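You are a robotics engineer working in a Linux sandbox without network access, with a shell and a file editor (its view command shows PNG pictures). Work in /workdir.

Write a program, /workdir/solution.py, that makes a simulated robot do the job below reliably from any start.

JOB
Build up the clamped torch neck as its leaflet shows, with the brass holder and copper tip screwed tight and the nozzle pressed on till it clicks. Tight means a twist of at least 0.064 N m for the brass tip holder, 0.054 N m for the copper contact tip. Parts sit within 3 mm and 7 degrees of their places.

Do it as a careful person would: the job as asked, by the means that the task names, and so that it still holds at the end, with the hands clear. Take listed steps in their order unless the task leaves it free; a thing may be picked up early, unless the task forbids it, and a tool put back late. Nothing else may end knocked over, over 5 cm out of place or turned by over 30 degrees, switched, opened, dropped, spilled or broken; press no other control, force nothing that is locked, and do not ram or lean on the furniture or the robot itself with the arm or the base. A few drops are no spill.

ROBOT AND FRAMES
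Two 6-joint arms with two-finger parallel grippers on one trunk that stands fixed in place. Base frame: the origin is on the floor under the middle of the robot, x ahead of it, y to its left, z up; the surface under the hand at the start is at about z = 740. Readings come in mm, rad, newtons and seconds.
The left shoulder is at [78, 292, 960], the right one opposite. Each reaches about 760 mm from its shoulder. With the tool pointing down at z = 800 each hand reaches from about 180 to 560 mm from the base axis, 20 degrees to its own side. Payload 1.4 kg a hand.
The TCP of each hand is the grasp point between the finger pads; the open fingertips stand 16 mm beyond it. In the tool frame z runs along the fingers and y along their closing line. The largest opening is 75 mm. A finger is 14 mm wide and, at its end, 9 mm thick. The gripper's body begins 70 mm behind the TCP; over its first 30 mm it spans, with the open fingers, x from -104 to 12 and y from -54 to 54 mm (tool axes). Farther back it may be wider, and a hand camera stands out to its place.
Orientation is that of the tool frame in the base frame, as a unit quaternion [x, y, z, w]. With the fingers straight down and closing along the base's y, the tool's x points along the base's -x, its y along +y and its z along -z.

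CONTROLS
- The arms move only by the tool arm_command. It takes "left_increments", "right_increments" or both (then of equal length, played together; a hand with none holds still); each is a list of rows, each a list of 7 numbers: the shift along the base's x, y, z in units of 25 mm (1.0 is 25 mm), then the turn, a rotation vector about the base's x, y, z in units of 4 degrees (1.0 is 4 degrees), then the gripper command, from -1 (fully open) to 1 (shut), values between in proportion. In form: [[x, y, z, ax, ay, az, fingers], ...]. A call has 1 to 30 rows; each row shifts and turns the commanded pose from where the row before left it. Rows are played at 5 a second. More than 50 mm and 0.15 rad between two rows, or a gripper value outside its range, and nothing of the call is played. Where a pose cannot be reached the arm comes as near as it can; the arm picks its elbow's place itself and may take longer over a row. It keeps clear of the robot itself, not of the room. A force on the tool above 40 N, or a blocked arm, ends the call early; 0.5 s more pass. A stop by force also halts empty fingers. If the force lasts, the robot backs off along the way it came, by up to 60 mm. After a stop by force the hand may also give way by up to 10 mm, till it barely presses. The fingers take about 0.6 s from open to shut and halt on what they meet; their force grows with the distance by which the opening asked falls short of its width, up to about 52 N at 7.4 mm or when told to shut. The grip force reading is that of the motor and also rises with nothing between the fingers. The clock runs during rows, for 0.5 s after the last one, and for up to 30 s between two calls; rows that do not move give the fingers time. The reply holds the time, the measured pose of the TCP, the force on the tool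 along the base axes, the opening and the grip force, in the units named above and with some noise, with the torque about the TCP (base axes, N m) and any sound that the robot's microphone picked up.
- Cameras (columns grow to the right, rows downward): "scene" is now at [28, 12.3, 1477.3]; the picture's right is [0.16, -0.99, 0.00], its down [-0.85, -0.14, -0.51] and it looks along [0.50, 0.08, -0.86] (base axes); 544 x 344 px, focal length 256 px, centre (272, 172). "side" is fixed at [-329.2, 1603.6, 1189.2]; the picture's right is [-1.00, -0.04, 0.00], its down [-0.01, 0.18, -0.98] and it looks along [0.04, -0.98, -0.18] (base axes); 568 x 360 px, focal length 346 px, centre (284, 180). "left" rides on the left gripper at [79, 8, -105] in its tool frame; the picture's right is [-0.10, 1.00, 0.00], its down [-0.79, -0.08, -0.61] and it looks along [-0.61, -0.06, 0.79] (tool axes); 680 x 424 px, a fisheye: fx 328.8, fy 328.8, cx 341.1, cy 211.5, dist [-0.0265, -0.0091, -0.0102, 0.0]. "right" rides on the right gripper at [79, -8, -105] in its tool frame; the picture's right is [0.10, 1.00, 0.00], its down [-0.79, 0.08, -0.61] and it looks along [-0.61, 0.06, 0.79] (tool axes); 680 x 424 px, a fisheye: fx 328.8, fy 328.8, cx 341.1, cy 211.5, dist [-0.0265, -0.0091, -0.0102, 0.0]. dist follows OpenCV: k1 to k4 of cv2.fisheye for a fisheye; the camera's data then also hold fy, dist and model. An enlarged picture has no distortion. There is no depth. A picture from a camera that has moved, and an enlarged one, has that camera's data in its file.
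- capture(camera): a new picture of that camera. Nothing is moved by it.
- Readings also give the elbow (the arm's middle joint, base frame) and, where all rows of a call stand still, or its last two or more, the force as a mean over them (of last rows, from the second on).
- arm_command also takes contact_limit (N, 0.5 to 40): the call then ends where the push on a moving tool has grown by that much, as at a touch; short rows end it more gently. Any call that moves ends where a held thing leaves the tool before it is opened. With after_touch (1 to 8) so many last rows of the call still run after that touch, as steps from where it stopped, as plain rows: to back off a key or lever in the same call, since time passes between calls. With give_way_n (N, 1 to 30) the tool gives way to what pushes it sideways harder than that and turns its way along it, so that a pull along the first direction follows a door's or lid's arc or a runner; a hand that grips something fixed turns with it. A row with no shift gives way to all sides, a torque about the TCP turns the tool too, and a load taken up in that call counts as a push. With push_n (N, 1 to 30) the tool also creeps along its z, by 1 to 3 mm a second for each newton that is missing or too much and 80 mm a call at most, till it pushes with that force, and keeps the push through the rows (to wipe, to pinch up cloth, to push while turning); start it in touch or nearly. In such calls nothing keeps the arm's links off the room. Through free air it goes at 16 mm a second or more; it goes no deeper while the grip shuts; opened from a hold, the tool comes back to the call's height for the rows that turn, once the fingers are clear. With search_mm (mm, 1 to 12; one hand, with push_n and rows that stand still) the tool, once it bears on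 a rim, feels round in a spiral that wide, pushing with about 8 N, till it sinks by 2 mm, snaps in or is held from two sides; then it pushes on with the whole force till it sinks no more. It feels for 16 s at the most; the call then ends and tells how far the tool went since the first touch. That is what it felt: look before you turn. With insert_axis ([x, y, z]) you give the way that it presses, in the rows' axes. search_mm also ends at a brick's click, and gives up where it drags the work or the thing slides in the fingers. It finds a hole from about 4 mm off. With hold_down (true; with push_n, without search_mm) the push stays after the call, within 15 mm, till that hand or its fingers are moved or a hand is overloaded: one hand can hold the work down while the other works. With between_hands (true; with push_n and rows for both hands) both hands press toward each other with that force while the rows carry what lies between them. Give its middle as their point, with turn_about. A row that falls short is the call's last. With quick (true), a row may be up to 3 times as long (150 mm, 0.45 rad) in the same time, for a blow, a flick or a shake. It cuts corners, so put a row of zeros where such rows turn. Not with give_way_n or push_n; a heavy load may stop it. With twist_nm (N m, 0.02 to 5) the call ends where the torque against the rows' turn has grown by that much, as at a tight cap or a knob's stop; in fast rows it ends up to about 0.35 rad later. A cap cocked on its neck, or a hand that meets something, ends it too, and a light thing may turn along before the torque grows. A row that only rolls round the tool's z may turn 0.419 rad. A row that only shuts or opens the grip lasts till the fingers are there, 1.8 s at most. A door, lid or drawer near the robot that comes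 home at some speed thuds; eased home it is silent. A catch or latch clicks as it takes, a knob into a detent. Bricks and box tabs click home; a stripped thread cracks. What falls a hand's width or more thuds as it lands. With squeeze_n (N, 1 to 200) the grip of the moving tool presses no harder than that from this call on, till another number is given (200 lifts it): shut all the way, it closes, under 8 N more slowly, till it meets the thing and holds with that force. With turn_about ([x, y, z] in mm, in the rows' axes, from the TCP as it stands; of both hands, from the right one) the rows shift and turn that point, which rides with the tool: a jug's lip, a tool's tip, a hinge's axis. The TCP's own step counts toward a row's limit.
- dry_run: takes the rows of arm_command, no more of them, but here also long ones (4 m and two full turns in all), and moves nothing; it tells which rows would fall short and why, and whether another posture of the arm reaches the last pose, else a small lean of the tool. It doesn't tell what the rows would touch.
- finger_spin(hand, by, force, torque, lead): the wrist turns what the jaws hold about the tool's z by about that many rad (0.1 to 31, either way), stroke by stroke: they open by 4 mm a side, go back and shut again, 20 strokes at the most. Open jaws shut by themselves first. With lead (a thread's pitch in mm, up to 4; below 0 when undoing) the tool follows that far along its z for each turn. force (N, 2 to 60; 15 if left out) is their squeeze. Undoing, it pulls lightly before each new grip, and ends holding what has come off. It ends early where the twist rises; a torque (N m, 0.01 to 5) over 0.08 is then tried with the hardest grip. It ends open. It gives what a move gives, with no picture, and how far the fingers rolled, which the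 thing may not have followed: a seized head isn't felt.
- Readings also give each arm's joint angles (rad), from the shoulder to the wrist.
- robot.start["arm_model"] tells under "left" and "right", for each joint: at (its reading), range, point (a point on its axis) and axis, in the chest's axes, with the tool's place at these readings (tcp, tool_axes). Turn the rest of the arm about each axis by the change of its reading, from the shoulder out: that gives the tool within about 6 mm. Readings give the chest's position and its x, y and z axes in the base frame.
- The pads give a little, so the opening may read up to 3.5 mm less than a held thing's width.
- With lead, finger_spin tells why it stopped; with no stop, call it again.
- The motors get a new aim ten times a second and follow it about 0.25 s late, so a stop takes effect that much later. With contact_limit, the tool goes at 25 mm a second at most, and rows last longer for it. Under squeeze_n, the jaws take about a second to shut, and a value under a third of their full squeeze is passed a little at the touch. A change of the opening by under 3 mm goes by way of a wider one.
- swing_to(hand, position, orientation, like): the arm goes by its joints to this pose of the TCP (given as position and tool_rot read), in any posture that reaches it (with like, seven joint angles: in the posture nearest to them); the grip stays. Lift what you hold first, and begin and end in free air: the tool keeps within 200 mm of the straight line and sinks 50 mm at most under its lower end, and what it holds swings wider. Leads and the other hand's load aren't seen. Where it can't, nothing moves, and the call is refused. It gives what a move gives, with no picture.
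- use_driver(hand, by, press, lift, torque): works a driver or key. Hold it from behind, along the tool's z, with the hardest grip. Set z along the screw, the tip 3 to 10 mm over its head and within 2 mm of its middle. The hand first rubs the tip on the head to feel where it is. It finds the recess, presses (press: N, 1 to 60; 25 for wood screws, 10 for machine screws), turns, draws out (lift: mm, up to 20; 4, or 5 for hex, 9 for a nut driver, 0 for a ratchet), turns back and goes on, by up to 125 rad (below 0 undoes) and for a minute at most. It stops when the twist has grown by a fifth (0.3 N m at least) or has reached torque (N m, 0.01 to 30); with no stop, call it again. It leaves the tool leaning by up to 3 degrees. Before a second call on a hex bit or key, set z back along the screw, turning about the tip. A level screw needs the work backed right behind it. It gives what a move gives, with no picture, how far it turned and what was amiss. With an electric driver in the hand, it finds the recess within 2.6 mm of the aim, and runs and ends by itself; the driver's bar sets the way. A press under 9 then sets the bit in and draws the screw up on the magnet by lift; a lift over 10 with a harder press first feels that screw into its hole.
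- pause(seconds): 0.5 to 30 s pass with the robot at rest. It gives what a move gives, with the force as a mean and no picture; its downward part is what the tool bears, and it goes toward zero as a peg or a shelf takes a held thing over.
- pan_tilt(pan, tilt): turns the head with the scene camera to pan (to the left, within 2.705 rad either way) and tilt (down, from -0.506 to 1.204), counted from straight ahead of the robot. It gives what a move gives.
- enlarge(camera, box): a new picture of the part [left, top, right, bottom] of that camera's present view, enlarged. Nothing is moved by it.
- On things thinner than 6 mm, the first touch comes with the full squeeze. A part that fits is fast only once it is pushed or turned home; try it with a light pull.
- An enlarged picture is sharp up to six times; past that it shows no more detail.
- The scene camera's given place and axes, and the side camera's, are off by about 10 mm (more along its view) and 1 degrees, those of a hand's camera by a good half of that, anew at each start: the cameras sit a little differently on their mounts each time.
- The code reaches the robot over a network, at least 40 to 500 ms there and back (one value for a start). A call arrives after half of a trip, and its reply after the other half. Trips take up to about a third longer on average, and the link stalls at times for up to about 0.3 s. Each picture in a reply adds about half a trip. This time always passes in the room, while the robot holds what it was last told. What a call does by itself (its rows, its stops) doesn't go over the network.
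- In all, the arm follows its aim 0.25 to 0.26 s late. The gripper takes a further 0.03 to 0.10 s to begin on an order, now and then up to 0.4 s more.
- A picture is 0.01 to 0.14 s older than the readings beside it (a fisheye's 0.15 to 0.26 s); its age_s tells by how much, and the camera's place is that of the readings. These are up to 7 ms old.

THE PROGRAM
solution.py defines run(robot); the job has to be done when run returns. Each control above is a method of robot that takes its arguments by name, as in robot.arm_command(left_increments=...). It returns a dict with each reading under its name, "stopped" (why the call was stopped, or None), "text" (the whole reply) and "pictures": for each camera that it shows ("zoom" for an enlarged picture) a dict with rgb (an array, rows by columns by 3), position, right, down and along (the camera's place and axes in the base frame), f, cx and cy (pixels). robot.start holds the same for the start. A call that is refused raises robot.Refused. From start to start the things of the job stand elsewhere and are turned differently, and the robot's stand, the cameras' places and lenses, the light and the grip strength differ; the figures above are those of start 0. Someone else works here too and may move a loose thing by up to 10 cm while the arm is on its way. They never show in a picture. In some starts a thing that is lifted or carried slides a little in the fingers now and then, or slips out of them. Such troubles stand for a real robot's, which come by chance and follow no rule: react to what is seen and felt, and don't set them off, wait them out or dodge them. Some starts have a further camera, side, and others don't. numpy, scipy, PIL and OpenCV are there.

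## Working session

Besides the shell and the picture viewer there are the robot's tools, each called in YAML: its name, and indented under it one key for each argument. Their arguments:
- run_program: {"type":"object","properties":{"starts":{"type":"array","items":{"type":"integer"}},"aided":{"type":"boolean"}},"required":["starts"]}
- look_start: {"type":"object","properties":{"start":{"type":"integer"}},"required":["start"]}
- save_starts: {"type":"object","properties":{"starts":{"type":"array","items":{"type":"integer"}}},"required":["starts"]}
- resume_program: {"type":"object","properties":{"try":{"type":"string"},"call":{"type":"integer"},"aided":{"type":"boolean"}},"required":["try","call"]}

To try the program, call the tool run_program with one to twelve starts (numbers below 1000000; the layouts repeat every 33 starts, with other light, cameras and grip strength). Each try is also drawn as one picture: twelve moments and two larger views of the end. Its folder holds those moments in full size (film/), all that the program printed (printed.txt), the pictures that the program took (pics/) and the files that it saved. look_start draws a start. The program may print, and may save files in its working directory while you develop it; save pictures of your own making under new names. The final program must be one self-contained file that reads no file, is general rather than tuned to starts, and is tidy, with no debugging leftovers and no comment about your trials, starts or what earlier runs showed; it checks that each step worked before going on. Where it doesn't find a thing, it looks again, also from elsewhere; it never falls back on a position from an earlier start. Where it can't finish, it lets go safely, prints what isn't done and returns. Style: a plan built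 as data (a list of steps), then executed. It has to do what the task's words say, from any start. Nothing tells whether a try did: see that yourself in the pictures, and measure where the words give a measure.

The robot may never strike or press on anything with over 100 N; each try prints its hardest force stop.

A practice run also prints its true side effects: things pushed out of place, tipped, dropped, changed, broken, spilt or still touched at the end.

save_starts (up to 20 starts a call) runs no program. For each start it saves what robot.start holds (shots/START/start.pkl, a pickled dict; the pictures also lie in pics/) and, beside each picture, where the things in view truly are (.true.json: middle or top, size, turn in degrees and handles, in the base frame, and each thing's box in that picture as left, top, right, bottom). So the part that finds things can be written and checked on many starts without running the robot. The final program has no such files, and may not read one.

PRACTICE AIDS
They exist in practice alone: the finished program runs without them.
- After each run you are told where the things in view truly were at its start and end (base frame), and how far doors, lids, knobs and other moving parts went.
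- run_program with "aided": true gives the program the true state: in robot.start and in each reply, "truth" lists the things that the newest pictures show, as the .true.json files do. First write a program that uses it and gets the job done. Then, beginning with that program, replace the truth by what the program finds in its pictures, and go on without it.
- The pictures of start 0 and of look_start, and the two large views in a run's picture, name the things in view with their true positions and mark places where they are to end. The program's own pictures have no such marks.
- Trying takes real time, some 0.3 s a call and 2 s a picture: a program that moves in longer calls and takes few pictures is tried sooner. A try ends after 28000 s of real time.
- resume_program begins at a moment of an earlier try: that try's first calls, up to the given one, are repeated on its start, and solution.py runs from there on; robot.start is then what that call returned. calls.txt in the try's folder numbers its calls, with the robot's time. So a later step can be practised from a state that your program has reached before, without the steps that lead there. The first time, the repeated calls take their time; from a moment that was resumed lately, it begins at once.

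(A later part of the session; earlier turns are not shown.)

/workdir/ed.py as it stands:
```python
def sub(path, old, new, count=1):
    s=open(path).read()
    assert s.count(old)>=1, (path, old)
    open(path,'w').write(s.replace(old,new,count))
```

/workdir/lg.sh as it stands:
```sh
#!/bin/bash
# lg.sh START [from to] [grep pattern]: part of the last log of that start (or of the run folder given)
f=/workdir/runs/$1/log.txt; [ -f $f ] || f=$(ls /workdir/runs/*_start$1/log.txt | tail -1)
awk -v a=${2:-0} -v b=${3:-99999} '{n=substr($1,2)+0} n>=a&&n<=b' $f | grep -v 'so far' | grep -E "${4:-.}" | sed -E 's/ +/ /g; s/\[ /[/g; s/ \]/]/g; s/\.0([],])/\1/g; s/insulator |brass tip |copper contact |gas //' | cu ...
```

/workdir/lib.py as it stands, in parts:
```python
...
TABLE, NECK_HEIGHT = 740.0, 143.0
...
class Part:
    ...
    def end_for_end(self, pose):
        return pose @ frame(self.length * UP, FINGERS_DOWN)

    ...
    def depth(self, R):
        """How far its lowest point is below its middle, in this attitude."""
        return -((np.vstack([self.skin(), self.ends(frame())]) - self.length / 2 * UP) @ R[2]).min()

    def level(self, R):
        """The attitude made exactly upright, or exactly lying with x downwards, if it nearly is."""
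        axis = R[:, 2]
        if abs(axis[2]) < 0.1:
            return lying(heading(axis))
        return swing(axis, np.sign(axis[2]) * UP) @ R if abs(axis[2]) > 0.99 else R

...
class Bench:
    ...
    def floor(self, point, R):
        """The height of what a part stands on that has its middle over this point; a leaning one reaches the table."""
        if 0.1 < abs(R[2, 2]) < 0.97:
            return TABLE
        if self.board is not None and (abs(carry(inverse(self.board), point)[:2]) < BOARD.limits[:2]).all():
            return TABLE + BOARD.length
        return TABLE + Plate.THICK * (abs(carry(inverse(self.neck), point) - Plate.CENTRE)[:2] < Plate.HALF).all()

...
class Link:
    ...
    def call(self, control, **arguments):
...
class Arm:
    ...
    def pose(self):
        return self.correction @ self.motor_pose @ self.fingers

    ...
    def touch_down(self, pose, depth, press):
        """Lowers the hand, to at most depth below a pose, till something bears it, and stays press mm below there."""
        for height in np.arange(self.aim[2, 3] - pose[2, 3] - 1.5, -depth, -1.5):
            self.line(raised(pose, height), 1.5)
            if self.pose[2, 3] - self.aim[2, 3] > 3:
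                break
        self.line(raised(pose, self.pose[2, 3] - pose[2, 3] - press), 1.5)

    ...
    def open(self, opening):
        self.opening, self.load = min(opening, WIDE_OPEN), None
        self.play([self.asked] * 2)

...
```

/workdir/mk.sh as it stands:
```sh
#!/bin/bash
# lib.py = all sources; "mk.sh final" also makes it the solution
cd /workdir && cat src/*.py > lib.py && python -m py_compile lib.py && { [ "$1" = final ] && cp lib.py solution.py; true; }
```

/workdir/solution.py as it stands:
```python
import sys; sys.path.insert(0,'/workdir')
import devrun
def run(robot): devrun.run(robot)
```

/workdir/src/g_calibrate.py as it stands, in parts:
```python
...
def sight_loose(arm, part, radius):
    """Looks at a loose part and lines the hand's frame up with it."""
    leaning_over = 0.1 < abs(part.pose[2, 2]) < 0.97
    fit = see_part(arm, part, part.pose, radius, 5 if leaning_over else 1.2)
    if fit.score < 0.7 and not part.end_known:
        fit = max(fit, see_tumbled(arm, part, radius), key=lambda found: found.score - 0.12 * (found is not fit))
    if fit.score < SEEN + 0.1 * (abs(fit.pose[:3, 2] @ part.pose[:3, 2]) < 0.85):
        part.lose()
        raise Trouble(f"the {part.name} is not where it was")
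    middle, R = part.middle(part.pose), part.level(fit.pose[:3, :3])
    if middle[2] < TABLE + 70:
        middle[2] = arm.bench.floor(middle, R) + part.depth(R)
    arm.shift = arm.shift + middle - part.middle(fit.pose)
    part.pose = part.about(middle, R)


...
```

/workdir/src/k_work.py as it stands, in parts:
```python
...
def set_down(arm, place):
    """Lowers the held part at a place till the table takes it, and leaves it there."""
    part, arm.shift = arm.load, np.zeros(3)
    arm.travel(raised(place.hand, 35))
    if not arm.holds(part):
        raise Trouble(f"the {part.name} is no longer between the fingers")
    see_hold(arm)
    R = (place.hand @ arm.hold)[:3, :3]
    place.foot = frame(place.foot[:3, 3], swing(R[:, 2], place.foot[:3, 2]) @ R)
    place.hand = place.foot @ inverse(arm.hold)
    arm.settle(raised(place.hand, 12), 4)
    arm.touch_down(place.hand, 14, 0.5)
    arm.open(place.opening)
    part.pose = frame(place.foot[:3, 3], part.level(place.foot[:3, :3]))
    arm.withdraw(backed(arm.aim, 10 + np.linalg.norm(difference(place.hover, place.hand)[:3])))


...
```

```bash
cd /workdir; python - <<'E'
from ed import sub
sub('src/g_calibrate.py','''    middle, R = part.middle(part.pose), part.level(fit.pose[:3, :3])
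    if middle[2] < TABLE + 70:
        middle[2] = arm.bench.floor(middle, R) + part.depth(R)
    arm.shift = arm.shift + middle - part.middle(fit.pose)
''','''    seen = part.end_for_end(fit.pose) if part.reversible and fit.pose[:3, 2] @ part.pose[:3, 2] < -0.5 else fit.pose
    middle, R = part.middle(part.pose), part.level(seen[:3, :3])
    if middle[2] < TABLE + 70:
        middle[2] = arm.bench.floor(middle, R) + part.depth(R)
    arm.shift = arm.shift + middle - part.middle(seen)
''')
sub('src/k_work.py','''    arm.touch_down(place.hand, 14, 0.5)
    arm.open(place.opening)
''','''    arm.touch_down(place.hand, 14, 0.5)
    arm.open(arm.gap + 5)
    arm.link.call("pause", seconds=2)   # a part that rolls comes to rest between the fingers
    arm.open(place.opening)
''')
E
./mk.sh; for s in 146 111 55 56 61; do echo == $s; W=200 ./lg.sh $s 0 9999 'plan |Trouble|touched' | head -24; done
```

```text
== 146
[21 13s] plan ring l c1 l45 lo1 o14 p8 [560.34 225.2 757.4] z[40.17 -0.21] yaw -179.8 None at [-204. 186. -137.]
[54 76s] plan ring l c1 l45 lo1 o14 p8 [560.24 225.15 757.46] z[40.51 -0.03] yaw 180.0 RELAY [389.34 -142.66 740.] z[0. 0.] yaw -15.0 at [-204. 186. -137.]
[82 116s] touched [2.96 -2.48 1.57] F [2.9 -4. -1.3]
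[85 120s] plan ring r c2 l45 lo1 o14 p8 [383.4 -139.23 757.46] z[35.09 -20.26] yaw 150.0 None at [-70. -200. -137.]
[129 195s] plan ring r c2 l45 lo1 o14 p8 [383.4 -139.23 757.46] z[35.09 -20.26] yaw 150.0 None at [-70. -200. -137.]
[167 247s] plan holder r c0 l45 lo9 o14 p11 [486.96 -59.1 765.26] z[36.73 16.71] yaw -155.2 None at [-59. -69. -130.]
[171 255s] plan holder r c0 l45 lo9 o14 p11 [486.92 -59.14 765.26] z[36.95 16.61] yaw -155.8 None at [-59. -69. -130.]
[330 512s] plan diffuser r c0 l45 lo4 o14 p14 [303.62 -47.07 760.25] z[-10.79 38.98] yaw -75.4 None at [-201. -191. -131.]
[334 521s] plan diffuser r c0 l45 lo4 o14 p14 [303.56 -47.1 760.26] z[-10.52 39.12] yaw -74.9 None at [-201. -191. -131.]
[370 570s] plan tip r c4 l45 lo11 o14 p10 [484.62 192.57 767.2] z[20.28 35.2] yaw -120.0 None at [-240. 108. -126.]
[374 580s] plan tip r c4 l45 lo11 o14 p10 [484.63 192.6 767.26] z[20.26 35.09] yaw -120.0 None at [-240. 108. -126.]
[549 860s] plan nozzle r c0 l45 lo16 o14 p29 [368.37 87.71 772.29] z[35.23 20.31] yaw -150.0 None at [-247. -49. -105.]
[554 873s] plan nozzle r c0 l45 lo16 o14 p29 [368.35 87.7 772.26] z[35.09 20.24] yaw -150.0 None at [-247. -49. -105.]
== 111
[20 14s] plan ring l c1 l45 lo1 o14 p8 [578.27 40.87 757.38] z[10.09 -39.18] yaw 105.4 None at [-27. 113. -137.]
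[66 93s] plan ring l c1 l45 lo1 o14 p8 [578.17 40.86 757.46] z[10.44 -39.15] yaw 104.9 None at [-27. 113. -137.]
[101 136s] plan holder l c6 l105 lo9 o14 p12 [334.61 -63.18 757.71] z[10.78 -10.56] yaw 136.2 RELAY [340.73 -96.03 746.] z[57.3 0.] yaw 132.2 at [-125. -131. -137.]
[105 147s] plan holder l c6 l105 lo9 o14 p12 [334.62 -63.25 757.77] z[10.82 -10.14] yaw 136.8 RELAY [340.73 -96.03 746.] z[57.3 0.] yaw 132.2 at [-125. -131. -137.]
[116 163s] touched [-0.35 0.29 -1.38] F [-2.5 2.1 2.3]
[139 188s] touched [0.05 -0.05 0.61] F [-1.1 2.3 1.8]
[142 191s] plan holder l c13 l68 lo9 o14 p12 [345.24 -96.03 758.51] z[21.46 0.] yaw -0.0 None at [-90. -140. -137.]
[147 202s] plan holder l c13 l68 lo9 o14 p12 [345.24 -96.04 758.51] z[21.46 0.] yaw 0.0 None at [-90. -140. -137.]
[159 216s] touched [0.85 1.68 1.67] F [-3.4 -1.9 5.7]
[350 480s] Trouble: the holder is upside down.
[353 484s] plan holder r c4 l-104 lo5 o14 p14 [504.58 -61.7 902.65] z[54.95 -8.42] yaw 171.3 RELAY [353.73 -109.03 746.] z[0. 57.3] yaw -0.0 at [0. 0. 13.]
[357 519s] plan holder r c4 l-104 lo5 o14 p14 [504.57 -61.78 902.65] z[55. -8.09] yaw 171.6 RELAY [353.73 -109.03 746.] z[0. 57.3] yaw -0.0 at [0. 0. 13.]
[384 568s] touched [0.12 1.23 0.73] F [1.5 -0.4 1.6]
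[387 571s] plan holder r c10 l76 lo9 o14 p15 [353.73 -89.37 757.23] z[-0. -13.86] yaw -90.0 None at [-90. -140. -137.]
[392 581s] plan holder r c10 l76 lo9 o14 p15 [353.8 -89.37 757.23] z[-0.15 -13.86] yaw -90.6 None at [-90. -140. -137.]
[402 593s] touched [0.21 -0.07 0.61] F [1.9 4.3 3.4]
[554 829s] plan diffuser r c3 l45 lo7 o14 p10 [454.78 -40.38 763.31] z[40.21 -0.1] yaw -179.9 None at [-53. -21. -131.]
[558 838s] plan diffuser r c3 l45 lo11 o14 p10 [458.49 -40.41 767.26] z[40.51 -0.01] yaw 180.0 None at [-53. -21. -131.]
[593 881s] plan tip r c0 l45 lo11 o14 p10 [415.27 -3.73 767.26] z[40.52 -0.03] yaw -180.0 None at [-112. -30. -126.]
[597 888s] plan tip r c0 l45 lo11 o14 p10 [415.27 -3.74 767.26] z[40.51 -0.] yaw 180.0 None at [-112. -30. -126.]
[769 1149s] plan nozzle r c0 l45 lo16 o14 p29 [313.86 63.91 772.26] z[20.4 35.04] yaw -119.8 None at [-234. -55. -105.]
[773 1156s] plan nozzle r c0 l45 lo16 o14 p29 [313.84 63.92 772.26] z[20.25 35.09] yaw -120.0 None at [-234. -55. -105.]
== 55
[20 12s] plan ring r c1 l45 lo1 o14 p8 [284.85 14.92 757.39] z[10.24 39.09] yaw -105.4 None at [-220. -94. -137.]
[57 75s] Trouble: the ring is not where it was.
[79 96s] plan ring l c1 l45 lo1 o10 p8 [233.81 -14.55 757.32] z[-28.96 -28.59] yaw 45.4 None at [-231. -164. -137.]
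[126 186s] plan ring l c3 l45 lo2 o10 p7 [233.71 -14.53 758.66] z[-28.64 -28.66] yaw 45.0 None at [-231. -164. -137.]
[164 238s] plan holder r c0 l45 lo9 o14 p11 [401.57 -95.08 765.25] z[30.21 -27.1] yaw 138.6 None at [-54. -92. -130.]
[171 258s] plan holder r c0 l45 lo9 o14 p11 [401.52 -95.18 765.26] z[30.83 -26.28] yaw 139.6 None at [-54. -92. -130.]
[321 502s] plan diffuser r c0 l45 lo4 o14 p14 [422.4 130.77 760.27] z[38.85 10.18] yaw -164.7 None at [-203. 82. -131.]
[325 510s] plan diffuser r c0 l45 lo4 o14 p14 [422.34 130.71 760.26] z[39.13 10.48] yaw -165.0 None at [-203. 82. -131.]
[360 558s] plan tip r c0 l45 lo11 o14 p10 [431.26 -60.66 767.23] z[40.48 -0.02] yaw -180.0 None at [-58. -45. -126.]
[364 566s] plan tip r c0 l45 lo11 o14 p10 [431.25 -60.66 767.26] z[40.51 -0.] yaw 180.0 None at [-58. -45. -126.]
[536 844s] plan nozzle r c0 l45 lo16 o14 p29 [466.49 53.2 784.34] z[40.57 -0.05] yaw -180.0 None at [-116. 59. -93.]
[540 851s] plan nozzle r c0 l45 lo16 o14 p29 [466.48 53.21 784.26] z[40.51 -0.01] yaw 180.0 None at [-116. 59. -93.]
== 56
[20 13s] plan ring l c4 l38 lo1 o14 p8 [647.02 80.43 758.06] z[33.55 -9.19] yaw 165.2 RELAY [325.95 -114.39 740.] z[0. 0.] yaw -120.0 at [-58. 138. -137.]
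[53 80s] plan ring l c10 l45 lo1 o14 p8 [649.05 84.84 757.46] z[20.27 -35.08] yaw 120.0 None at [-58. 138. -137.]
[57 86s] plan ring l c6 l45 lo1 o14 p8 [649.05 84.84 757.46] z[20.27 -35.08] yaw 120.0 None at [-58. 138. -137.]
[95 132s] plan holder l c3 l45 lo9 o14 p11 [522.45 180.08 765.28] z[34.38 21.33] yaw -148.3 None at [-221. 119. -130.]
[99 141s] plan holder l c3 l45 lo9 o14 p11 [522.46 180.03 765.26] z[33.98 22.06] yaw -147.0 None at [-221. 119. -130.]
[290 434s] plan diffuser r c0 l45 lo4 o14 p14 [444.43 107.69 760.31] z[40.15 -0.16] yaw -179.8 None at [-223. 12. -131.]
[294 441s] plan diffuser r c0 l45 lo4 o14 p14 [444.36 107.66 760.26] z[40.51 -0.01] yaw 180.0 None at [-223. 12. -131.]
[331 487s] plan tip r c0 l45 lo11 o14 p10 [378.42 -128.86 767.27] z[28.57 -28.67] yaw 135.1 None at [-100. -203. -126.]
[336 499s] plan tip r c0 l45 lo11 o14 p10 [378.4 -128.86 767.26] z[28.65 -28.65] yaw 135.0 None at [-100. -203. -126.]
[508 764s] plan nozzle r c0 l45 lo16 o14 p29 [366.45 28.59 772.26] z[35.25 20.17] yaw -149.7 None at [-223. -98. -105.]
[513 776s] plan nozzle r c0 l45 lo16 o14 p29 [366.42 28.6 772.26] z[35.07 20.28] yaw -150.0 None at [-223. -98. -105.]
== 61
[14 12s] plan ring r c1 l45 lo1 o14 p8 [364.81 -9.01 757.39] z[19.96 35.14] yaw -120.3 None at [-200. -130. -137.]
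[60 100s] plan ring r c1 l45 lo1 o14 p8 [364.73 -9. 757.46] z[20.23 35.1] yaw -120.0 None at [-200. -130. -137.]
[97 153s] plan holder l c5 l52 lo16 o14 p7 [538.71 221.13 771.34] z[42. 16.47] yaw -158.9 None at [-232. 157. -130.]
[136 228s] plan holder l c0 l45 lo9 o14 p11 [543.18 222.93 765.26] z[37.76 14.67] yaw -158.8 None at [-232. 157. -130.]
[299 520s] plan diffuser r c0 l45 lo4 o14 p14 [374.75 -164.93 772.27] z[28.66 -28.59] yaw 135.0 None at [-79. -241. -119.]
[303 528s] plan diffuser r c0 l45 lo4 o14 p14 [374.75 -164.92 772.26] z[28.66 -28.64] yaw 135.0 None at [-79. -241. -119.]
[338 579s] plan tip r c0 l45 lo11 o14 p10 [552.77 95.17 767.28] z[39.21 10.54] yaw -165.1 None at [-135. 72. -126.]
[342 589s] plan tip r c0 l45 lo11 o14 p10 [552.79 95.18 767.26] z[39.13 10.49] yaw -165.0 None at [-135. 72. -126.]
[520 892s] plan nozzle r c0 l45 lo16 o14 p29 [480.2 -77.23 784.34] z[40.58 -0.04] yaw -180.0 None at [-66. -102. -93.]
[524 899s] plan nozzle r c0 l45 lo16 o14 p29 [480.19 -77.23 784.26] z[40.51 -0.] yaw 180.0 None at [-66. -102. -93.]
```

```bash
cd /workdir; cp stress.sol solution.py
```

```text
(no output)
```

run_program:
  starts: [63,65,67,69,71,73,75,77,79,81,83,85]
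  aided: true

```text
start 63: the program ran to its end; ended at 930 s after 658 calls; force stops 0; side effects: none; picture: runs/055_start63/film.png
truly, at the start (base frame, mm): insulator ring middle [436.0, -122.0, 746.0], turned -16.0 degrees; gas diffuser middle [518.0, -71.0, 752.0], turned 82.0 degrees; brass tip holder middle [375.0, 5.0, 753.0], turned -29.0 degrees; copper contact tip middle [521.0, 85.0, 757.0], turned 75.0 degrees; conical nozzle middle [401.0, 165.0, 778.0], turned 69.0 degrees; black power lead middle [458.0, -355.0, 746.0]; yellow control lead middle [457.0, -220.0, 745.0]; red plug middle [573.0, -460.0, 748.0], turned -90.0 degrees; black plug middle [573.0, -385.0, 751.0], turned -90.0 degrees; black plug middle [573.0, -325.0, 751.0], turned -90.0 degrees
truly, at the end (base frame, mm): insulator ring middle [606.0, 125.0, 861.0], turned -52.0 degrees; gas diffuser middle [606.0, 125.0, 895.0], turned 62.0 degrees; brass tip holder middle [606.0, 125.0, 896.0], turned -48.0 degrees; copper contact tip middle [606.0, 125.0, 918.0], turned 117.0 degrees; conical nozzle middle [605.0, 125.0, 905.0], turned 52.0 degrees
 plan PUSH copper contact tip left [613.65 126.74 762.72] z[ 29.27 -28.02] yaw -133.8 [-59.53   7.52   0.  ]
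The copper contact tip resists a twist of 0.168 N m.
ALL DONE real 1011 s, 658 calls

start 65: the program ran to its end; ended at 1906 s after 836 calls; force stops 0; side effects: th nozzle on the floor; picture: runs/055_start65/film.png
truly, at the start (base frame, mm): insulator ring middle [381.0, 153.0, 746.0], turned -130.0 degrees; gas diffuser middle [490.0, -133.0, 752.0], turned -23.0 degrees; brass tip holder middle [412.0, -51.0, 765.0], turned -110.0 degrees; copper contact tip middle [487.0, -56.0, 757.0], turned 16.0 degrees; conical nozzle middle [491.0, 83.0, 778.0], turned -17.0 degrees; blue peg board middle [389.0, -50.0, 753.0], turned -104.0 degrees; yellow control lead middle [407.0, -320.0, 745.0]; yellow plug middle [523.0, -290.0, 749.0], turned -90.0 degrees; yellow plug middle [523.0, -350.0, 749.0], turned -90.0 degrees; black power lead middle [408.0, -455.0, 746.0]
truly, at the end (base frame, mm): insulator ring middle [556.0, 25.0, 861.0], turned 165.0 degrees; gas diffuser middle [557.0, 25.0, 895.0], turned -155.0 degrees; brass tip holder middle [556.0, 25.0, 896.0], turned -120.0 degrees; conical nozzle middle [319.0, 41.0, 14.0], turned 99.0 degrees; yellow control lead middle [407.0, -320.0, 745.0]; black power lead middle [408.0, -455.0, 746.0]; yellow plug middle [523.0, -350.0, 749.0], turned -90.0 degrees; black plug middle [523.0, -425.0, 751.0], turned -90.0 degrees; yellow plug middle [523.0, -290.0, 749.0], turned -90.0 degrees; black plug middle [523.0, -485.0, 751.0], turned -90.0 degrees; red plug middle [523.0, -560.0, 748.0], turned -90.0 degrees; blue peg board middle [389.0, -50.0, 753.0], turned -104.0 degrees
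The copper contact tip resists a twist of 0.097 N m.
Trouble: the nozzle is nowhere to be seen.
Trouble: the nozzle is nowhere to be seen.
Trouble: the nozzle is nowhere to be seen.
ABORTED

start 67: the program ran to its end; ended at 1197 s after 687 calls; force stops 0; side effects: none; picture: runs/055_start67/film.png
truly, at the start (base frame, mm): insulator ring middle [404.0, 42.0, 758.0], turned -78.0 degrees; gas diffuser middle [493.0, 102.0, 752.0], turned -126.0 degrees; brass tip holder middle [356.0, 111.0, 753.0], turned 148.0 degrees; copper contact tip middle [354.0, -200.0, 757.0], turned -112.0 degrees; conical nozzle middle [385.0, 270.0, 778.0], turned 110.0 degrees; blue peg board middle [427.0, 70.0, 753.0], turned -88.0 degrees; yellow control lead middle [407.0, -270.0, 745.0]; yellow plug middle [523.0, -240.0, 749.0], turned -90.0 degrees; yellow plug middle [523.0, -300.0, 749.0], turned -90.0 degrees
truly, at the end (base frame, mm): insulator ring middle [556.0, 75.0, 861.0], turned -100.0 degrees; gas diffuser middle [556.0, 74.0, 895.0], turned -150.0 degrees; brass tip holder middle [556.0, 75.0, 896.0], turned 67.0 degrees; copper contact tip middle [556.0, 75.0, 918.0], turned -29.0 degrees; conical nozzle middle [557.0, 74.0, 905.0], turned 53.0 degrees
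Trouble: the brass tip holder lies badly in the fingers.
The copper contact tip resists a twist of 0.095 N m.
ALL DONE real 1150 s, 687 calls

start 69: the program ran to its end; ended at 1032 s after 683 calls; force stops 1, the hardest at 46 N; side effects: none; picture: runs/055_start69/film.png
truly, at the start (base frame, mm): insulator ring middle [345.0, -116.0, 746.0], turned 172.0 degrees; gas diffuser middle [326.0, 32.0, 752.0], turned -40.0 degrees; brass tip holder middle [494.0, -77.0, 753.0], turned 115.0 degrees; copper contact tip middle [362.0, -170.0, 757.0], turned 173.0 degrees; conical nozzle middle [486.0, 16.0, 778.0], turned -179.0 degrees; yellow control lead middle [407.0, -370.0, 745.0]; yellow plug middle [523.0, -340.0, 749.0], turned -90.0 degrees; black power lead middle [408.0, -505.0, 746.0]; yellow plug middle [523.0, -400.0, 749.0], turned -90.0 degrees; blue peg board middle [455.0, -63.0, 753.0], turned -80.0 degrees; black plug middle [523.0, -475.0, 751.0], turned -90.0 degrees; black plug middle [523.0, -535.0, 751.0], turned -90.0 degrees
truly, at the end (base frame, mm): insulator ring middle [556.0, -25.0, 861.0], turned 136.0 degrees; gas diffuser middle [557.0, -25.0, 895.0], turned -58.0 degrees; brass tip holder middle [556.0, -25.0, 896.0], turned 28.0 degrees; copper contact tip middle [443.0, -171.0, 757.0], turned -109.0 degrees; conical nozzle middle [487.0, 17.0, 778.0], turned -173.0 degrees; blue peg board middle [453.0, -64.0, 753.0], turned -80.0 degrees; yellow plug middle [523.0, -340.0, 749.0], turned -90.0 degrees; yellow control lead middle [407.0, -370.0, 745.0]; yellow plug middle [523.0, -400.0, 749.0], turned -90.0 degrees; black plug middle [523.0, -475.0, 751.0], turned -90.0 degrees; black power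 lead middle [408.0, -505.0, 746.0]; leaflet middle [796.0, -57.0, 873.0], turned -97.0 degrees; black plug middle [523.0, -535.0, 751.0], turned -90.0 degrees
 plan PUSH insulator ring right [524.57 -31.8  762.6 ] z[24.64 32.16] yaw -37.5 [  1.88 -29.94   0.  ]
 plan PUSH insulator ring right [552.72 -40.96 766.  ] z[36.51 17.57] yaw -99.6 [-25.55 -54.29   0.  ]
 plan PUSH insulator ring right [542.41 -91.09 766.1 ] z[37.8  14.59] yaw -104.2 [-12.77 -27.14   0.  ]
 plan PUSH insulator ring right [ 536.2  -111.77  766.16] z[38.28 13.28] yaw -106.1 [-12.77 -27.14   0.  ]
Trouble: no good grip has been found on the insulator ring.
Trouble: the right arm stopped short: stopped in row 5 (right hand): the force on the tool passed its limit at 46 N (the readings are from after the stop); the commanded pose is now the measured one.
Trouble: the right hand finds no grip on the copper contact tip.
Trouble: the copper contact tip can be neither gripped nor pushed clear.
Trouble: the right hand finds no grip on the copper contact tip.
Trouble: the copper contact tip can be neither gripped nor pushed clear.
ABORTED

start 71: the program ran to its end; ended at 1089 s after 714 calls; force stops 0; side effects: none; picture: runs/055_start71/film.png
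truly, at the start (base frame, mm): insulator ring middle [492.0, 225.0, 746.0], turned -125.0 degrees; gas diffuser middle [492.0, 44.0, 752.0], turned 151.0 degrees; brass tip holder middle [462.0, 100.0, 753.0], turned -180.0 degrees; copper contact tip middle [441.0, -86.0, 757.0], turned 150.0 degrees; conical nozzle middle [319.0, 116.0, 778.0], turned 14.0 degrees; black power lead middle [408.0, -305.0, 746.0]; black plug middle [523.0, -275.0, 751.0], turned -90.0 degrees; black plug middle [523.0, -335.0, 751.0], turned -90.0 degrees; yellow control lead middle [407.0, -170.0, 745.0]; yellow plug middle [523.0, -200.0, 749.0], turned -90.0 degrees; red plug middle [523.0, -410.0, 748.0], turned -90.0 degrees; yellow plug middle [523.0, -140.0, 749.0], turned -90.0 degrees; blue peg board middle [406.0, 155.0, 753.0], turned -90.0 degrees
truly, at the end (base frame, mm): insulator ring middle [556.0, 175.0, 861.0], turned -139.0 degrees; gas diffuser middle [557.0, 175.0, 895.0], turned 149.0 degrees; brass tip holder middle [556.0, 175.0, 896.0], turned -164.0 degrees; copper contact tip middle [556.0, 175.0, 918.0], turned 136.0 degrees; conical nozzle middle [558.0, 175.0, 905.0], turned -1.0 degrees
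The copper contact tip resists a twist of 0.135 N m.
ALL DONE real 1359 s, 714 calls

start 73: the program ran to its end; ended at 2131 s after 992 calls; force stops 0; side effects: th nozzle on the floor; picture: runs/055_start73/film.png
truly, at the start (base frame, mm): insulator ring middle [340.0, 24.0, 746.0], turned -92.0 degrees; gas diffuser middle [472.0, -124.0, 752.0], turned 175.0 degrees; brass tip holder middle [337.0, -213.0, 753.0], turned 180.0 degrees; copper contact tip middle [355.0, 78.0, 757.0], turned -46.0 degrees; conical nozzle middle [486.0, 99.0, 778.0], turned 34.0 degrees; yellow control lead middle [407.0, -370.0, 745.0]; yellow plug middle [523.0, -340.0, 749.0], turned -90.0 degrees; black power lead middle [408.0, -505.0, 746.0]; yellow plug middle [523.0, -400.0, 749.0], turned -90.0 degrees; black plug middle [523.0, -475.0, 751.0], turned -90.0 degrees; blue peg board middle [406.0, -45.0, 753.0], turned -90.0 degrees; black plug middle [523.0, -535.0, 751.0], turned -90.0 degrees
truly, at the end (base frame, mm): insulator ring middle [556.0, -24.0, 861.0], turned -107.0 degrees; gas diffuser middle [556.0, -25.0, 895.0], turned -165.0 degrees; brass tip holder middle [556.0, -25.0, 896.0], turned 119.0 degrees; copper contact tip middle [556.0, -25.0, 918.0], turned -61.0 degrees; conical nozzle middle [541.0, 327.0, 14.0], turned 8.0 degrees; yellow control lead middle [407.0, -370.0, 745.0]; black power lead middle [408.0, -505.0, 746.0]; yellow plug middle [523.0, -400.0, 749.0], turned -90.0 degrees; black plug middle [523.0, -475.0, 751.0], turned -90.0 degrees; yellow plug middle [523.0, -340.0, 749.0], turned -90.0 degrees; black plug middle [523.0, -535.0, 751.0], turned -90.0 degrees; red plug middle [523.0, -610.0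, 748.0], turned -90.0 degrees; blue peg board middle [399.0, -44.0, 753.0], turned -87.0 degrees
Trouble: the brass tip holder is upside down.
The copper contact tip resists a twist of 0.156 N m.
Trouble: the nozzle is nowhere to be seen.
Trouble: the nozzle is nowhere to be seen.
Trouble: the nozzle is nowhere to be seen.
ABORTED

start 75: the program ran to its end; ended at 1155 s after 791 calls; force stops 0; side effects: none; picture: runs/055_start75/film.png
truly, at the start (base frame, mm): insulator ring middle [339.0, -51.0, 758.0], turned 114.0 degrees; gas diffuser middle [577.0, 103.0, 752.0], turned -148.0 degrees; brass tip holder middle [390.0, -112.0, 753.0], turned 21.0 degrees; copper contact tip middle [337.0, -186.0, 757.0], turned -94.0 degrees; conical nozzle middle [319.0, 43.0, 778.0], turned -48.0 degrees; yellow plug middle [271.0, -257.0, 749.0], turned -135.0 degrees; yellow plug middle [229.0, -299.0, 749.0], turned -135.0 degrees; yellow control lead middle [168.0, -196.0, 745.0]; black plug middle [176.0, -352.0, 751.0], turned -135.0 degrees; blue peg board middle [430.0, 58.0, 753.0], turned -136.0 degrees; leaflet middle [676.0, -219.0, 873.0], turned -139.0 degrees
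truly, at the end (base frame, mm): insulator ring middle [517.0, -57.0, 861.0], turned 161.0 degrees; brass tip holder middle [517.0, -57.0, 896.0], turned 58.0 degrees; copper contact tip middle [517.0, -57.0, 918.0], turned -81.0 degrees; conical nozzle middle [516.0, -58.0, 905.0], turned -79.0 degrees
 plan PUSH insulator ring left [521.78 -51.01 762.4 ] z[  0.96 -40.5 ] yaw -178.6 [-48.54  35.27   0.  ]
Trouble: there is no clear way for the right arm.
Trouble: the copper contact tip is not where it was.
Trouble: there is no clear way for the right arm.
Trouble: there is no clear way for the right arm.
The copper contact tip resists a twist of 0.133 N m.
ALL DONE real 1289 s, 791 calls

start 77: the program ran to its end; ended at 1420 s after 800 calls; force stops 0; side effects: none; picture: runs/055_start77/film.png
truly, at the start (base frame, mm): insulator ring middle [542.0, 195.0, 746.0], turned -160.0 degrees; gas diffuser middle [397.0, 74.0, 752.0], turned -80.0 degrees; brass tip holder middle [417.0, -107.0, 765.0], turned 86.0 degrees; conical nozzle middle [286.0, -25.0, 778.0], turned -122.0 degrees; yellow control lead middle [238.0, -196.0, 745.0]; blue peg board middle [430.0, -61.0, 753.0], turned -139.0 degrees; yellow plug middle [342.0, -257.0, 749.0], turned -135.0 degrees; yellow plug middle [299.0, -299.0, 749.0], turned -135.0 degrees; black power lead middle [143.0, -292.0, 746.0]; black plug middle [246.0, -352.0, 751.0], turned -135.0 degrees; black plug middle [204.0, -395.0, 751.0], turned -135.0 degrees
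truly, at the end (base frame, mm): insulator ring middle [588.0, -58.0, 861.0], turned 165.0 degrees; gas diffuser middle [587.0, -57.0, 895.0], turned -81.0 degrees; brass tip holder middle [588.0, -57.0, 896.0], turned 57.0 degrees; conical nozzle middle [587.0, -58.0, 905.0], turned 10.0 degrees
The copper contact tip resists a twist of 0.117 N m.
Trouble: the nozzle is not where it was.
ALL DONE real 1779 s, 800 calls

start 79: the program ran to its end; ended at 1042 s after 609 calls; force stops 0; side effects: none; picture: runs/055_start79/film.png
truly, at the start (base frame, mm): insulator ring middle [260.0, -447.0, 746.0], turned 162.0 degrees; gas diffuser middle [388.0, -110.0, 752.0], turned -142.0 degrees; brass tip holder middle [525.0, -177.0, 753.0], turned -5.0 degrees; copper contact tip middle [523.0, -245.0, 757.0], turned -134.0 degrees; conical nozzle middle [362.0, -331.0, 778.0], turned 110.0 degrees; yellow control lead middle [132.0, -443.0, 745.0]; yellow plug middle [236.0, -505.0, 749.0], turned -135.0 degrees; blue peg board middle [361.0, -213.0, 753.0], turned -135.0 degrees; yellow plug middle [193.0, -547.0, 749.0], turned -135.0 degrees; black plug middle [140.0, -600.0, 751.0], turned -135.0 degrees; black power lead middle [37.0, -539.0, 746.0]; black plug middle [98.0, -642.0, 751.0], turned -135.0 degrees
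truly, at the end (base frame, mm): insulator ring middle [482.0, -305.0, 861.0], turned -93.0 degrees; gas diffuser middle [481.0, -305.0, 895.0], turned -142.0 degrees; brass tip holder middle [482.0, -305.0, 896.0], turned 30.0 degrees; copper contact tip middle [482.0, -305.0, 918.0], turned -62.0 degrees; conical nozzle middle [482.0, -305.0, 905.0], turned -133.0 degrees
The copper contact tip resists a twist of 0.164 N m.
ALL DONE real 1163 s, 609 calls

start 81: the program ran to its end; ended at 1088 s after 739 calls; force stops 0; side effects: none; picture: runs/055_start81/film.png
truly, at the start (base frame, mm): insulator ring middle [273.0, -4.0, 746.0], turned 17.0 degrees; gas diffuser middle [443.0, 19.0, 752.0], turned -135.0 degrees; brass tip holder middle [343.0, 18.0, 765.0], turned 85.0 degrees; copper contact tip middle [492.0, 142.0, 757.0], turned -119.0 degrees; conical nozzle middle [409.0, 127.0, 778.0], turned 17.0 degrees; yellow control lead middle [357.0, -270.0, 745.0]; yellow plug middle [473.0, -300.0, 749.0], turned -90.0 degrees; yellow plug middle [473.0, -240.0, 749.0], turned -90.0 degrees; black plug middle [473.0, -375.0, 751.0], turned -90.0 degrees; black power lead middle [358.0, -405.0, 746.0]; black plug middle [473.0, -435.0, 751.0], turned -90.0 degrees; red plug middle [473.0, -510.0, 748.0], turned -90.0 degrees; blue peg board middle [346.0, 60.0, 753.0], turned -87.0 degrees
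truly, at the end (base frame, mm): insulator ring middle [506.0, 74.0, 861.0], turned 167.0 degrees; gas diffuser middle [506.0, 75.0, 895.0], turned -165.0 degrees; brass tip holder middle [506.0, 75.0, 896.0], turned 123.0 degrees; copper contact tip middle [506.0, 75.0, 918.0], turned -73.0 degrees; conical nozzle middle [506.0, 75.0, 905.0], turned 77.0 degrees
The copper contact tip resists a twist of 0.173 N m.
Trouble: the nozzle lies badly in the fingers.
ALL DONE real 1098 s, 739 calls

start 83: the program ran to its end; ended at 974 s after 601 calls; force stops 0; side effects: none; picture: runs/055_start83/film.png
truly, at the start (base frame, mm): insulator ring middle [506.0, -177.0, 746.0], turned 19.0 degrees; gas diffuser middle [355.0, 120.0, 752.0], turned -66.0 degrees; brass tip holder middle [451.0, 83.0, 753.0], turned -19.0 degrees; copper contact tip middle [308.0, -1.0, 757.0], turned 0.0 degrees; conical nozzle middle [353.0, -200.0, 778.0], turned -142.0 degrees; blue peg board middle [406.0, 5.0, 753.0], turned -90.0 degrees; yellow control lead middle [407.0, -320.0, 745.0]; yellow plug middle [523.0, -290.0, 749.0], turned -90.0 degrees; yellow plug middle [523.0, -350.0, 749.0], turned -90.0 degrees; black power lead middle [408.0, -455.0, 746.0]
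truly, at the end (base frame, mm): insulator ring middle [556.0, 24.0, 861.0], turned 83.0 degrees; gas diffuser middle [555.0, 24.0, 895.0], turned -41.0 degrees; brass tip holder middle [556.0, 25.0, 896.0], turned 46.0 degrees; copper contact tip middle [556.0, 25.0, 918.0], turned 79.0 degrees; conical nozzle middle [555.0, 25.0, 905.0], turned -125.0 degrees
The copper contact tip resists a twist of 0.142 N m.
ALL DONE real 943 s, 601 calls

start 85: the program ran to its end; ended at 1182 s after 732 calls; force stops 0; side effects: none; picture: runs/055_start85/film.png
truly, at the start (base frame, mm): insulator ring middle [364.0, 28.0, 746.0], turned 31.0 degrees; gas diffuser middle [410.0, -143.0, 752.0], turned 83.0 degrees; brass tip holder middle [553.0, 55.0, 753.0], turned -130.0 degrees; copper contact tip middle [452.0, 124.0, 757.0], turned -41.0 degrees; conical nozzle middle [519.0, 123.0, 790.0], turned 97.0 degrees; yellow control lead middle [238.0, -196.0, 745.0]; yellow plug middle [342.0, -257.0, 749.0], turned -135.0 degrees; yellow plug middle [299.0, -299.0, 749.0], turned -135.0 degrees; black power lead middle [143.0, -292.0, 746.0]; blue peg board middle [467.0, 35.0, 753.0], turned -135.0 degrees; black plug middle [246.0, -352.0, 751.0], turned -135.0 degrees; black plug middle [204.0, -395.0, 751.0], turned -135.0 degrees; red plug middle [151.0, -448.0, 748.0], turned -135.0 degrees
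truly, at the end (base frame, mm): insulator ring middle [588.0, -57.0, 861.0], turned 27.0 degrees; gas diffuser middle [587.0, -58.0, 895.0], turned 159.0 degrees; brass tip holder middle [588.0, -57.0, 896.0], turned -95.0 degrees; copper contact tip middle [588.0, -57.0, 918.0], turned -16.0 degrees; conical nozzle middle [587.0, -58.0, 905.0], turned -110.0 degrees
The copper contact tip resists a twist of 0.159 N m.
Trouble: the nozzle lies badly in the fingers.
Trouble: the nozzle is no longer between the fingers.
ALL DONE real 1243 s, 732 calls
```

```bash
cd /workdir; for s in 67 81 85; do echo == $s; n=$(grep "lies badly" runs/055_start$s/log.txt | head -1 | tr -d '[' | cut -d' ' -f1); W=190 ./lg.sh $s $((n-28)) $((n+1)) 'plan |Trouble|touched|see |shut|settled' | tail -9; done; n=$(grep "no longer" runs/055_start85/log.txt | head -1 | tr -d '[' | cut -d' ' -f1); W=190 ./lg.sh 85 $((n-30)) $((n+1)) 'plan |Trouble|touched|see |shut|settled' | tail -8
```

```text
== 67
[132 198s] plan holder l c18 l45 lo16 o14 p4 [516.19 98.71 772.33] z[37.44 -16.38] yaw 157.6 None at [-54. 7. -130.]
[137 227s] see holder loose [-1.06 2.16 -0.62 0.25 0.12 18.77] 0.89 258 | rel [-54.72 8.6 -143.53] gap 27.9 ([504, 83, 753], 175, 0, [740, 766])
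[137 227s] plan holder l c17 l45 lo16 o7 p4 [516.19 98.28 772.26] z[38.25 -13.35] yaw 160.8 None at [-54. 7. -130.]
[141 236s] see holder loose [-1.08 -1.14 0.17 -0.26 -0.17 -0.42] 0.81 271 | rel [-54.79 5.48 -142.83] gap 21.0 ([504, 83, 753], 175, 0, [740, 766])
[143 240s] settled [0.37 -0.29 0.54] F [-3.5 0.6 3.]
[144 242s] shut gap 11.2 53.0 miss [1.21 -0.88 1.39] F [-1.3 0.6 1.]
[147 246s] see holder held [-1.63 0.35 -1.71 0.17 0.64 17.37] 0.95 269 | rel [-57.3 7.86 -112.22] gap 11.2 ([500, 85, 783], -168, 1, [770, 796])
[147 246s] Trouble: the holder lies badly in the fingers.
== 81
[639 956s] see nozzle loose [-0.56 2.91 -0.34 0.36 0.29 0.] 0.82 647 | rel [-98.61 54.74 -143.27] gap 41.6 ([409, 127, 778], 18, 0, [740, 816])
[639 956s] plan nozzle l c0 l45 lo16 o14 p29 [391.7 128.26 772.26] z[40.51 0.06] yaw -179.9 None at [-98. 52. -105.]
[643 962s] see nozzle loose [-0.63 -1.22 0.51 0.19 -0.15 0.] 0.84 510 | rel [-99.06 50.77 -142.49] gap 41.6 ([409, 127, 778], 18, 0, [740, 816])
[646 966s] settled [0.23 -0.1 -0.54] F [0.5 -0.5 -1.8]
[647 967s] shut gap 25.5 59.8 miss [0.05 -1.06 -0.22] F [-0.2 0.4 0.6]
[650 970s] see nozzle held [-1.55 1.05 -2.88 1.47 -2.61 -0.02] 0.32 385 | rel [-101.04 53.07 -112.78] gap 25.4 ([406, 129, 779], 12, 2, [740, 817])
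[651 970s] see nozzle held [-2.24 0.5 5.7 1.8 1.36 -0.01] 0.39 349 | rel [-101.67 52.83 -104.33] gap 25.4 ([406, 129, 779], 13, 2, [740, 817])
[652 970s] see nozzle held [-1.17 2.03 -12.35 2.07 -1.14 -0.02] 0.87 616 | rel [-100.6 54.37 -142.38] gap 25.4 ([406, 129, 779], 13, 2, [740, 817])
[652 970s] Trouble: the nozzle lies badly in the fingers.
== 85
[570 913s] shut gap 25.8 53.1 miss [0.28 -0.16 -0.16] F [0.1 -0.1 0.4]
[573 916s] see nozzle held [-0.19 -0.08 0.15 0.69 0.74 0.17] 0.88 419 | rel [-273.3 -33.94 -96.46] gap 25.8 ([341, -113, 786], -134, 90, [767, 805])
[578 924s] see nozzle held [-0.25 -0.13 -0.07 -0.08 0.09 0.] 0.91 419 | rel [-2.08 -2.07 71.2] gap 25.8 ([586, -58, 993], -111, 1, [955, 1032])
[582 928s] see nozzle held [-0.01 -0. -0.02 0.01 0.02 -0.] 0.92 419 | rel [-2.1 -0.85 59.] gap 25.8 ([587, -58, 982], -111, 0, [944, 1020])
[587 935s] see nozzle held [0.04 0.04 0.04 0.07 -0.04 0.01] 0.93 401 | rel [-4.17 -2.24 34.57] gap 25.8 ([580, -61, 955], -111, 10, [914, 996])
[592 946s] see nozzle held [-4.76 -1.4 2.25 -5.96 13.44 0.01] 0.74 350 | rel [-0.04 1.72 16.35] gap 25.8 ([595, -54, 937], -110, 11, [896, 978])
[597 954s] see nozzle held [0.48 -0.56 0.07 -0.21 -0.12 -0.04] 0.59 293 | rel [2.01 0.36 33.56] gap 25.8 ([583, -60, 951], -110, 9, [911, 992])
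[598 954s] see nozzle held [-1.7 -1.55 -2.53 -0.53 0.89 -0.02] 0.73 308 | rel [-0.17 -0.64 30.96] gap 25.8 ([583, -60, 951], -110, 9, [911, 991])
[598 954s] Trouble: the nozzle lies badly in the fingers.
[623 996s] plan nozzle r c0 l90 lo16 o14 p21 [390.8 -142.66 757.5] z[0. 0.] yaw 180.0 RELAY [303.89 -122.28 753.5] z[57.3 0.] yaw 0.0 at [-70. -200. -130.]
[627 1006s] see nozzle loose [1.23 0.03 1.91 0. 0.68 -0.04] 0.88 570 | rel [-226.47 -94.38 -127.59] gap 41.7 ([401, -149, 753], -91, 90, [734, 772])
[627 1006s] plan nozzle r c0 l90 lo16 o14 p21 [390.8 -142.65 757.5] z[0. 0.] yaw 180.0 RELAY [303.89 -122.28 753.5] z[57.3 0.] yaw 0.0 at [-70. -200. -130.]
[631 1015s] see nozzle loose [0.35 0.27 0.73 0. 0.57 -0.07] 0.82 568 | rel [-227.35 -94.12 -128.77] gap 41.7 ([401, -149, 753], -91, 90, [734, 772])
[633 1019s] settled [-0.58 -0.04 -0.09] F [-0.9 -1.1 0.7]
[634 1021s] shut gap 25.6 52.9 miss [-0.03 -0.91 -0.35] F [-1.7 -1.5 1.4]
[637 1024s] see nozzle held [-0.59 -0.36 1.26 -0. 0.22 0.3] 0.72 417 | rel [-228.49 -94.92 -95.17] gap 25.6 ([401, -149, 786], -90, 90, [767, 805])
[639 1028s] Trouble: the nozzle is no longer between the fingers.
```

```bash
cd /workdir; W=175 ./lg.sh 69 400 9999 'plan |Trouble|touched|see .*tip|shut|settled|DROP|found tip|!!' | cut -c1-175 | head -44
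```

```text
[402 628s] see holder loose [-4.55 2.02 2.4 -0.05 0.48 0.19] 0.85 238 | rel [-178.68 -187.02 -134.6] gap 28.1 ([397, -210, 746], -165, 90, [740, 752])
[402 628s] plan holder r c9 l68 lo9 o14 p12 [416.76 -223.3 758.51] z[-21.46 -0.07] yaw -179.8 None at [-160. -190. -137.]
[406 632s] see holder loose [-0.92 1.4 0.42 -0.16 0.51 0.28] 0.85 306 | rel [-175.05 -187.69 -136.58] gap 28.1 ([397, -210, 746], -165, 90, [740, 752])
[409 636s] settled [-0.43 -0.07 -0.26] F [1. -0.4 0.2]
[415 642s] touched [-0.11 -0.25 -3.08] F [5.3 1.4 3.3]
[416 643s] shut gap 12.4 49.8 miss [-1.31 -1.02 0.85] F [3.1 1.1 2.2]
[419 646s] see holder held [0.33 0.13 -1.09 -1.03 -0.13 -0.78] 0.67 242 | rel [-174.29 -189.39 -103.31] gap 12.4 ([396, -211, 780], -70, 90, [774, 786])
[420 646s] see holder held [1.34 -0.16 -9.82 -7.52 0.69 -0.4] 0.74 242 | rel [-173.38 -189.69 -112.03] gap 12.4 ([396, -211, 780], -70, 90, [774, 786])
[425 658s] see holder held [0.09 -0.17 -0.05 -0.91 0.42 0.74] 0.91 243 | rel [-0.07 -0.56 28.35] gap 12.4 ([557, -25, 924], 28, 1, [911, 938])
[429 661s] see holder held [-0.03 -0.02 -0.01 -0.03 0.05 -0.02] 0.92 243 | rel [-1.21 0.09 16.25] gap 12.4 ([556, -24, 912], 28, 0, [899, 925])
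[434 665s] see holder held [-0.23 -0.07 -0.01 0.06 -0.06 0.02] 0.91 242 | rel [-2.69 -1.26 13.68] gap 12.4 ([555, -25, 910], 28, 0, [897, 923])
[439 672s] see holder held [0.32 -0.05 -0.02 0.07 -0.27 -0.08] 0.91 223 | rel [-0.92 -1.19 2.15] gap 12.4 ([556, -25, 899], 28, 0, [886, 912])
[445 677s] see holder on [-2. -1.07 0.29 0.07 0.05 0.11] 0.80 286 | rel [-2. -1.07 3.29] gap 27.3 ([556, -25, 899], 27, 0, [886, 912])
[450 683s] see holder on [-1.13 -0.61 0.32 0.17 -0.18 0.12] 0.84 306 | rel [-1.13 -0.61 3.78] gap 25.8 ([556, -25, 899], 27, 0, [886, 912])
[502 776s] see holder on [-1.11 -0.08 -1.83 0.02 0.24 1.9] 0.84 252 | rel [-1.11 -0.08 1.45] gap 26.2 ([556, -25, 897], 30, 0, [884, 910])
[552 841s] see holder on [-0.73 -0.88 -0.78 -0.32 0.26 -1.73] 0.93 306 | rel [-0.73 -0.88 0.45] gap 26.0 ([556, -25, 896], 28, 0, [883, 909])
[560 850s] see holder on [-0.7 -0.78 0.3 -0.19 0.07 0.11] 0.90 306 | rel [-0.7 -0.78 0.54] gap 26.3 ([556, -25, 896], 28, 0, [883, 909])
[563 854s] plan diffuser r c0 l45 lo4 o14 p14 [335.8 22.54 760.26] z[28.64 28.13] yaw -134.6 None at [-232. 57. -131.]
[567 863s] plan diffuser r c0 l45 lo4 o14 p14 [335.8 22.44 760.26] z[28.67 28.63] yaw -135.0 None at [-232. 57. -131.]
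[573 871s] settled [0.16 0.24 0.1] F [-1.8 -2.7 0.7]
[574 872s] shut gap 18.1 49.9 miss [-0.02 0.61 -0.23] F [-0.9 -1.7 0.6]
[602 905s] plan tip r c0 l45 lo11 o14 p10 [371.39 -181.54 767.29] z[20.12 35.02] yaw -120.1 None at [-196. -146. -126.]
[607 916s] see tip loose [-2.22 -1. 0.6 0.24 0.09 -0.] 0.98 151 | rel [-198.91 -145.83 -142.38] gap 24.1 ([362, -170, 757], 173, 0, [740, 774])
[607 916s] plan tip r c0 l45 lo11 o14 p10 [371.35 -181.56 767.26] z[20.26 35.09] yaw -120.0 None at [-196. -146. -126.]
[611 920s] see tip loose [0.02 -0.07 0.07 0.45 0.12 -0.] 0.96 148 | rel [-196.61 -144.87 -142.93] gap 24.1 ([362, -170, 757], 173, 0, [740, 774])
[613 923s] settled [-0.16 0.57 0.5] F [-2.1 -0.6 1.5]
[614 924s] shut gap 8.5 49.6 miss [-0.06 0.2 0.3] F [-0.4 -0.5 0.2]
[617 927s] see tip held [-0.07 -0.15 0.03 0.99 -0.41 -0.] 0.90 96 | rel [-197.39 -145.05 -110.4] gap 8.5 ([360, -171, 789], 173, 0, [772, 806])
[619 930s] DROP tip [-123.33 -121.23 102.69]
[621 933s] Trouble: test drop.
[645 942s] plan tip r c2 l105 lo11 o14 p10 [450.54 -179.9 770.05] z[13.94 -4.61] yaw 161.7 RELAY [401.09 -253.39 745.] z[57.3 0.] yaw 0.0 at [-115. -147. -126.]
[649 962s] see tip loose [-4.14 0.04 1.8 0.04 0.11 0.21] 0.99 149 | rel [-135.97 -141.3 -124.19] gap 23.9 ([443, -171, 757], -109, 89, [750, 764])
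[649 962s] plan tip None None at [-115. -147. -138.]
[649 962s] Trouble: the right hand finds no grip on the tip.
[652 968s] plan tip None None at [-115. -147. -138.]
[652 968s] Trouble: the tip can be neither gripped nor pushed clear.
[676 1007s] plan tip r c2 l105 lo11 o14 p10 [450.46 -179.9 770.03] z[14.02 -4.64] yaw 161.7 RELAY [401.09 -253.39 745.] z[57.3 0.] yaw 0.0 at [-115. -147. -126.]
[680 1026s] see tip loose [-3.99 0.05 1.88 0.04 0.12 0.28] 0.99 148 | rel [-135.89 -141.29 -124.14] gap 24.3 ([443, -171, 757], -109, 89, [750, 764])
[680 1026s] plan tip None None at [-115. -147. -138.]
[680 1026s] Trouble: the right hand finds no grip on the tip.
[683 1032s] plan tip None None at [-115. -147. -138.]
[683 1032s] Trouble: the tip can be neither gripped nor pushed clear.
```

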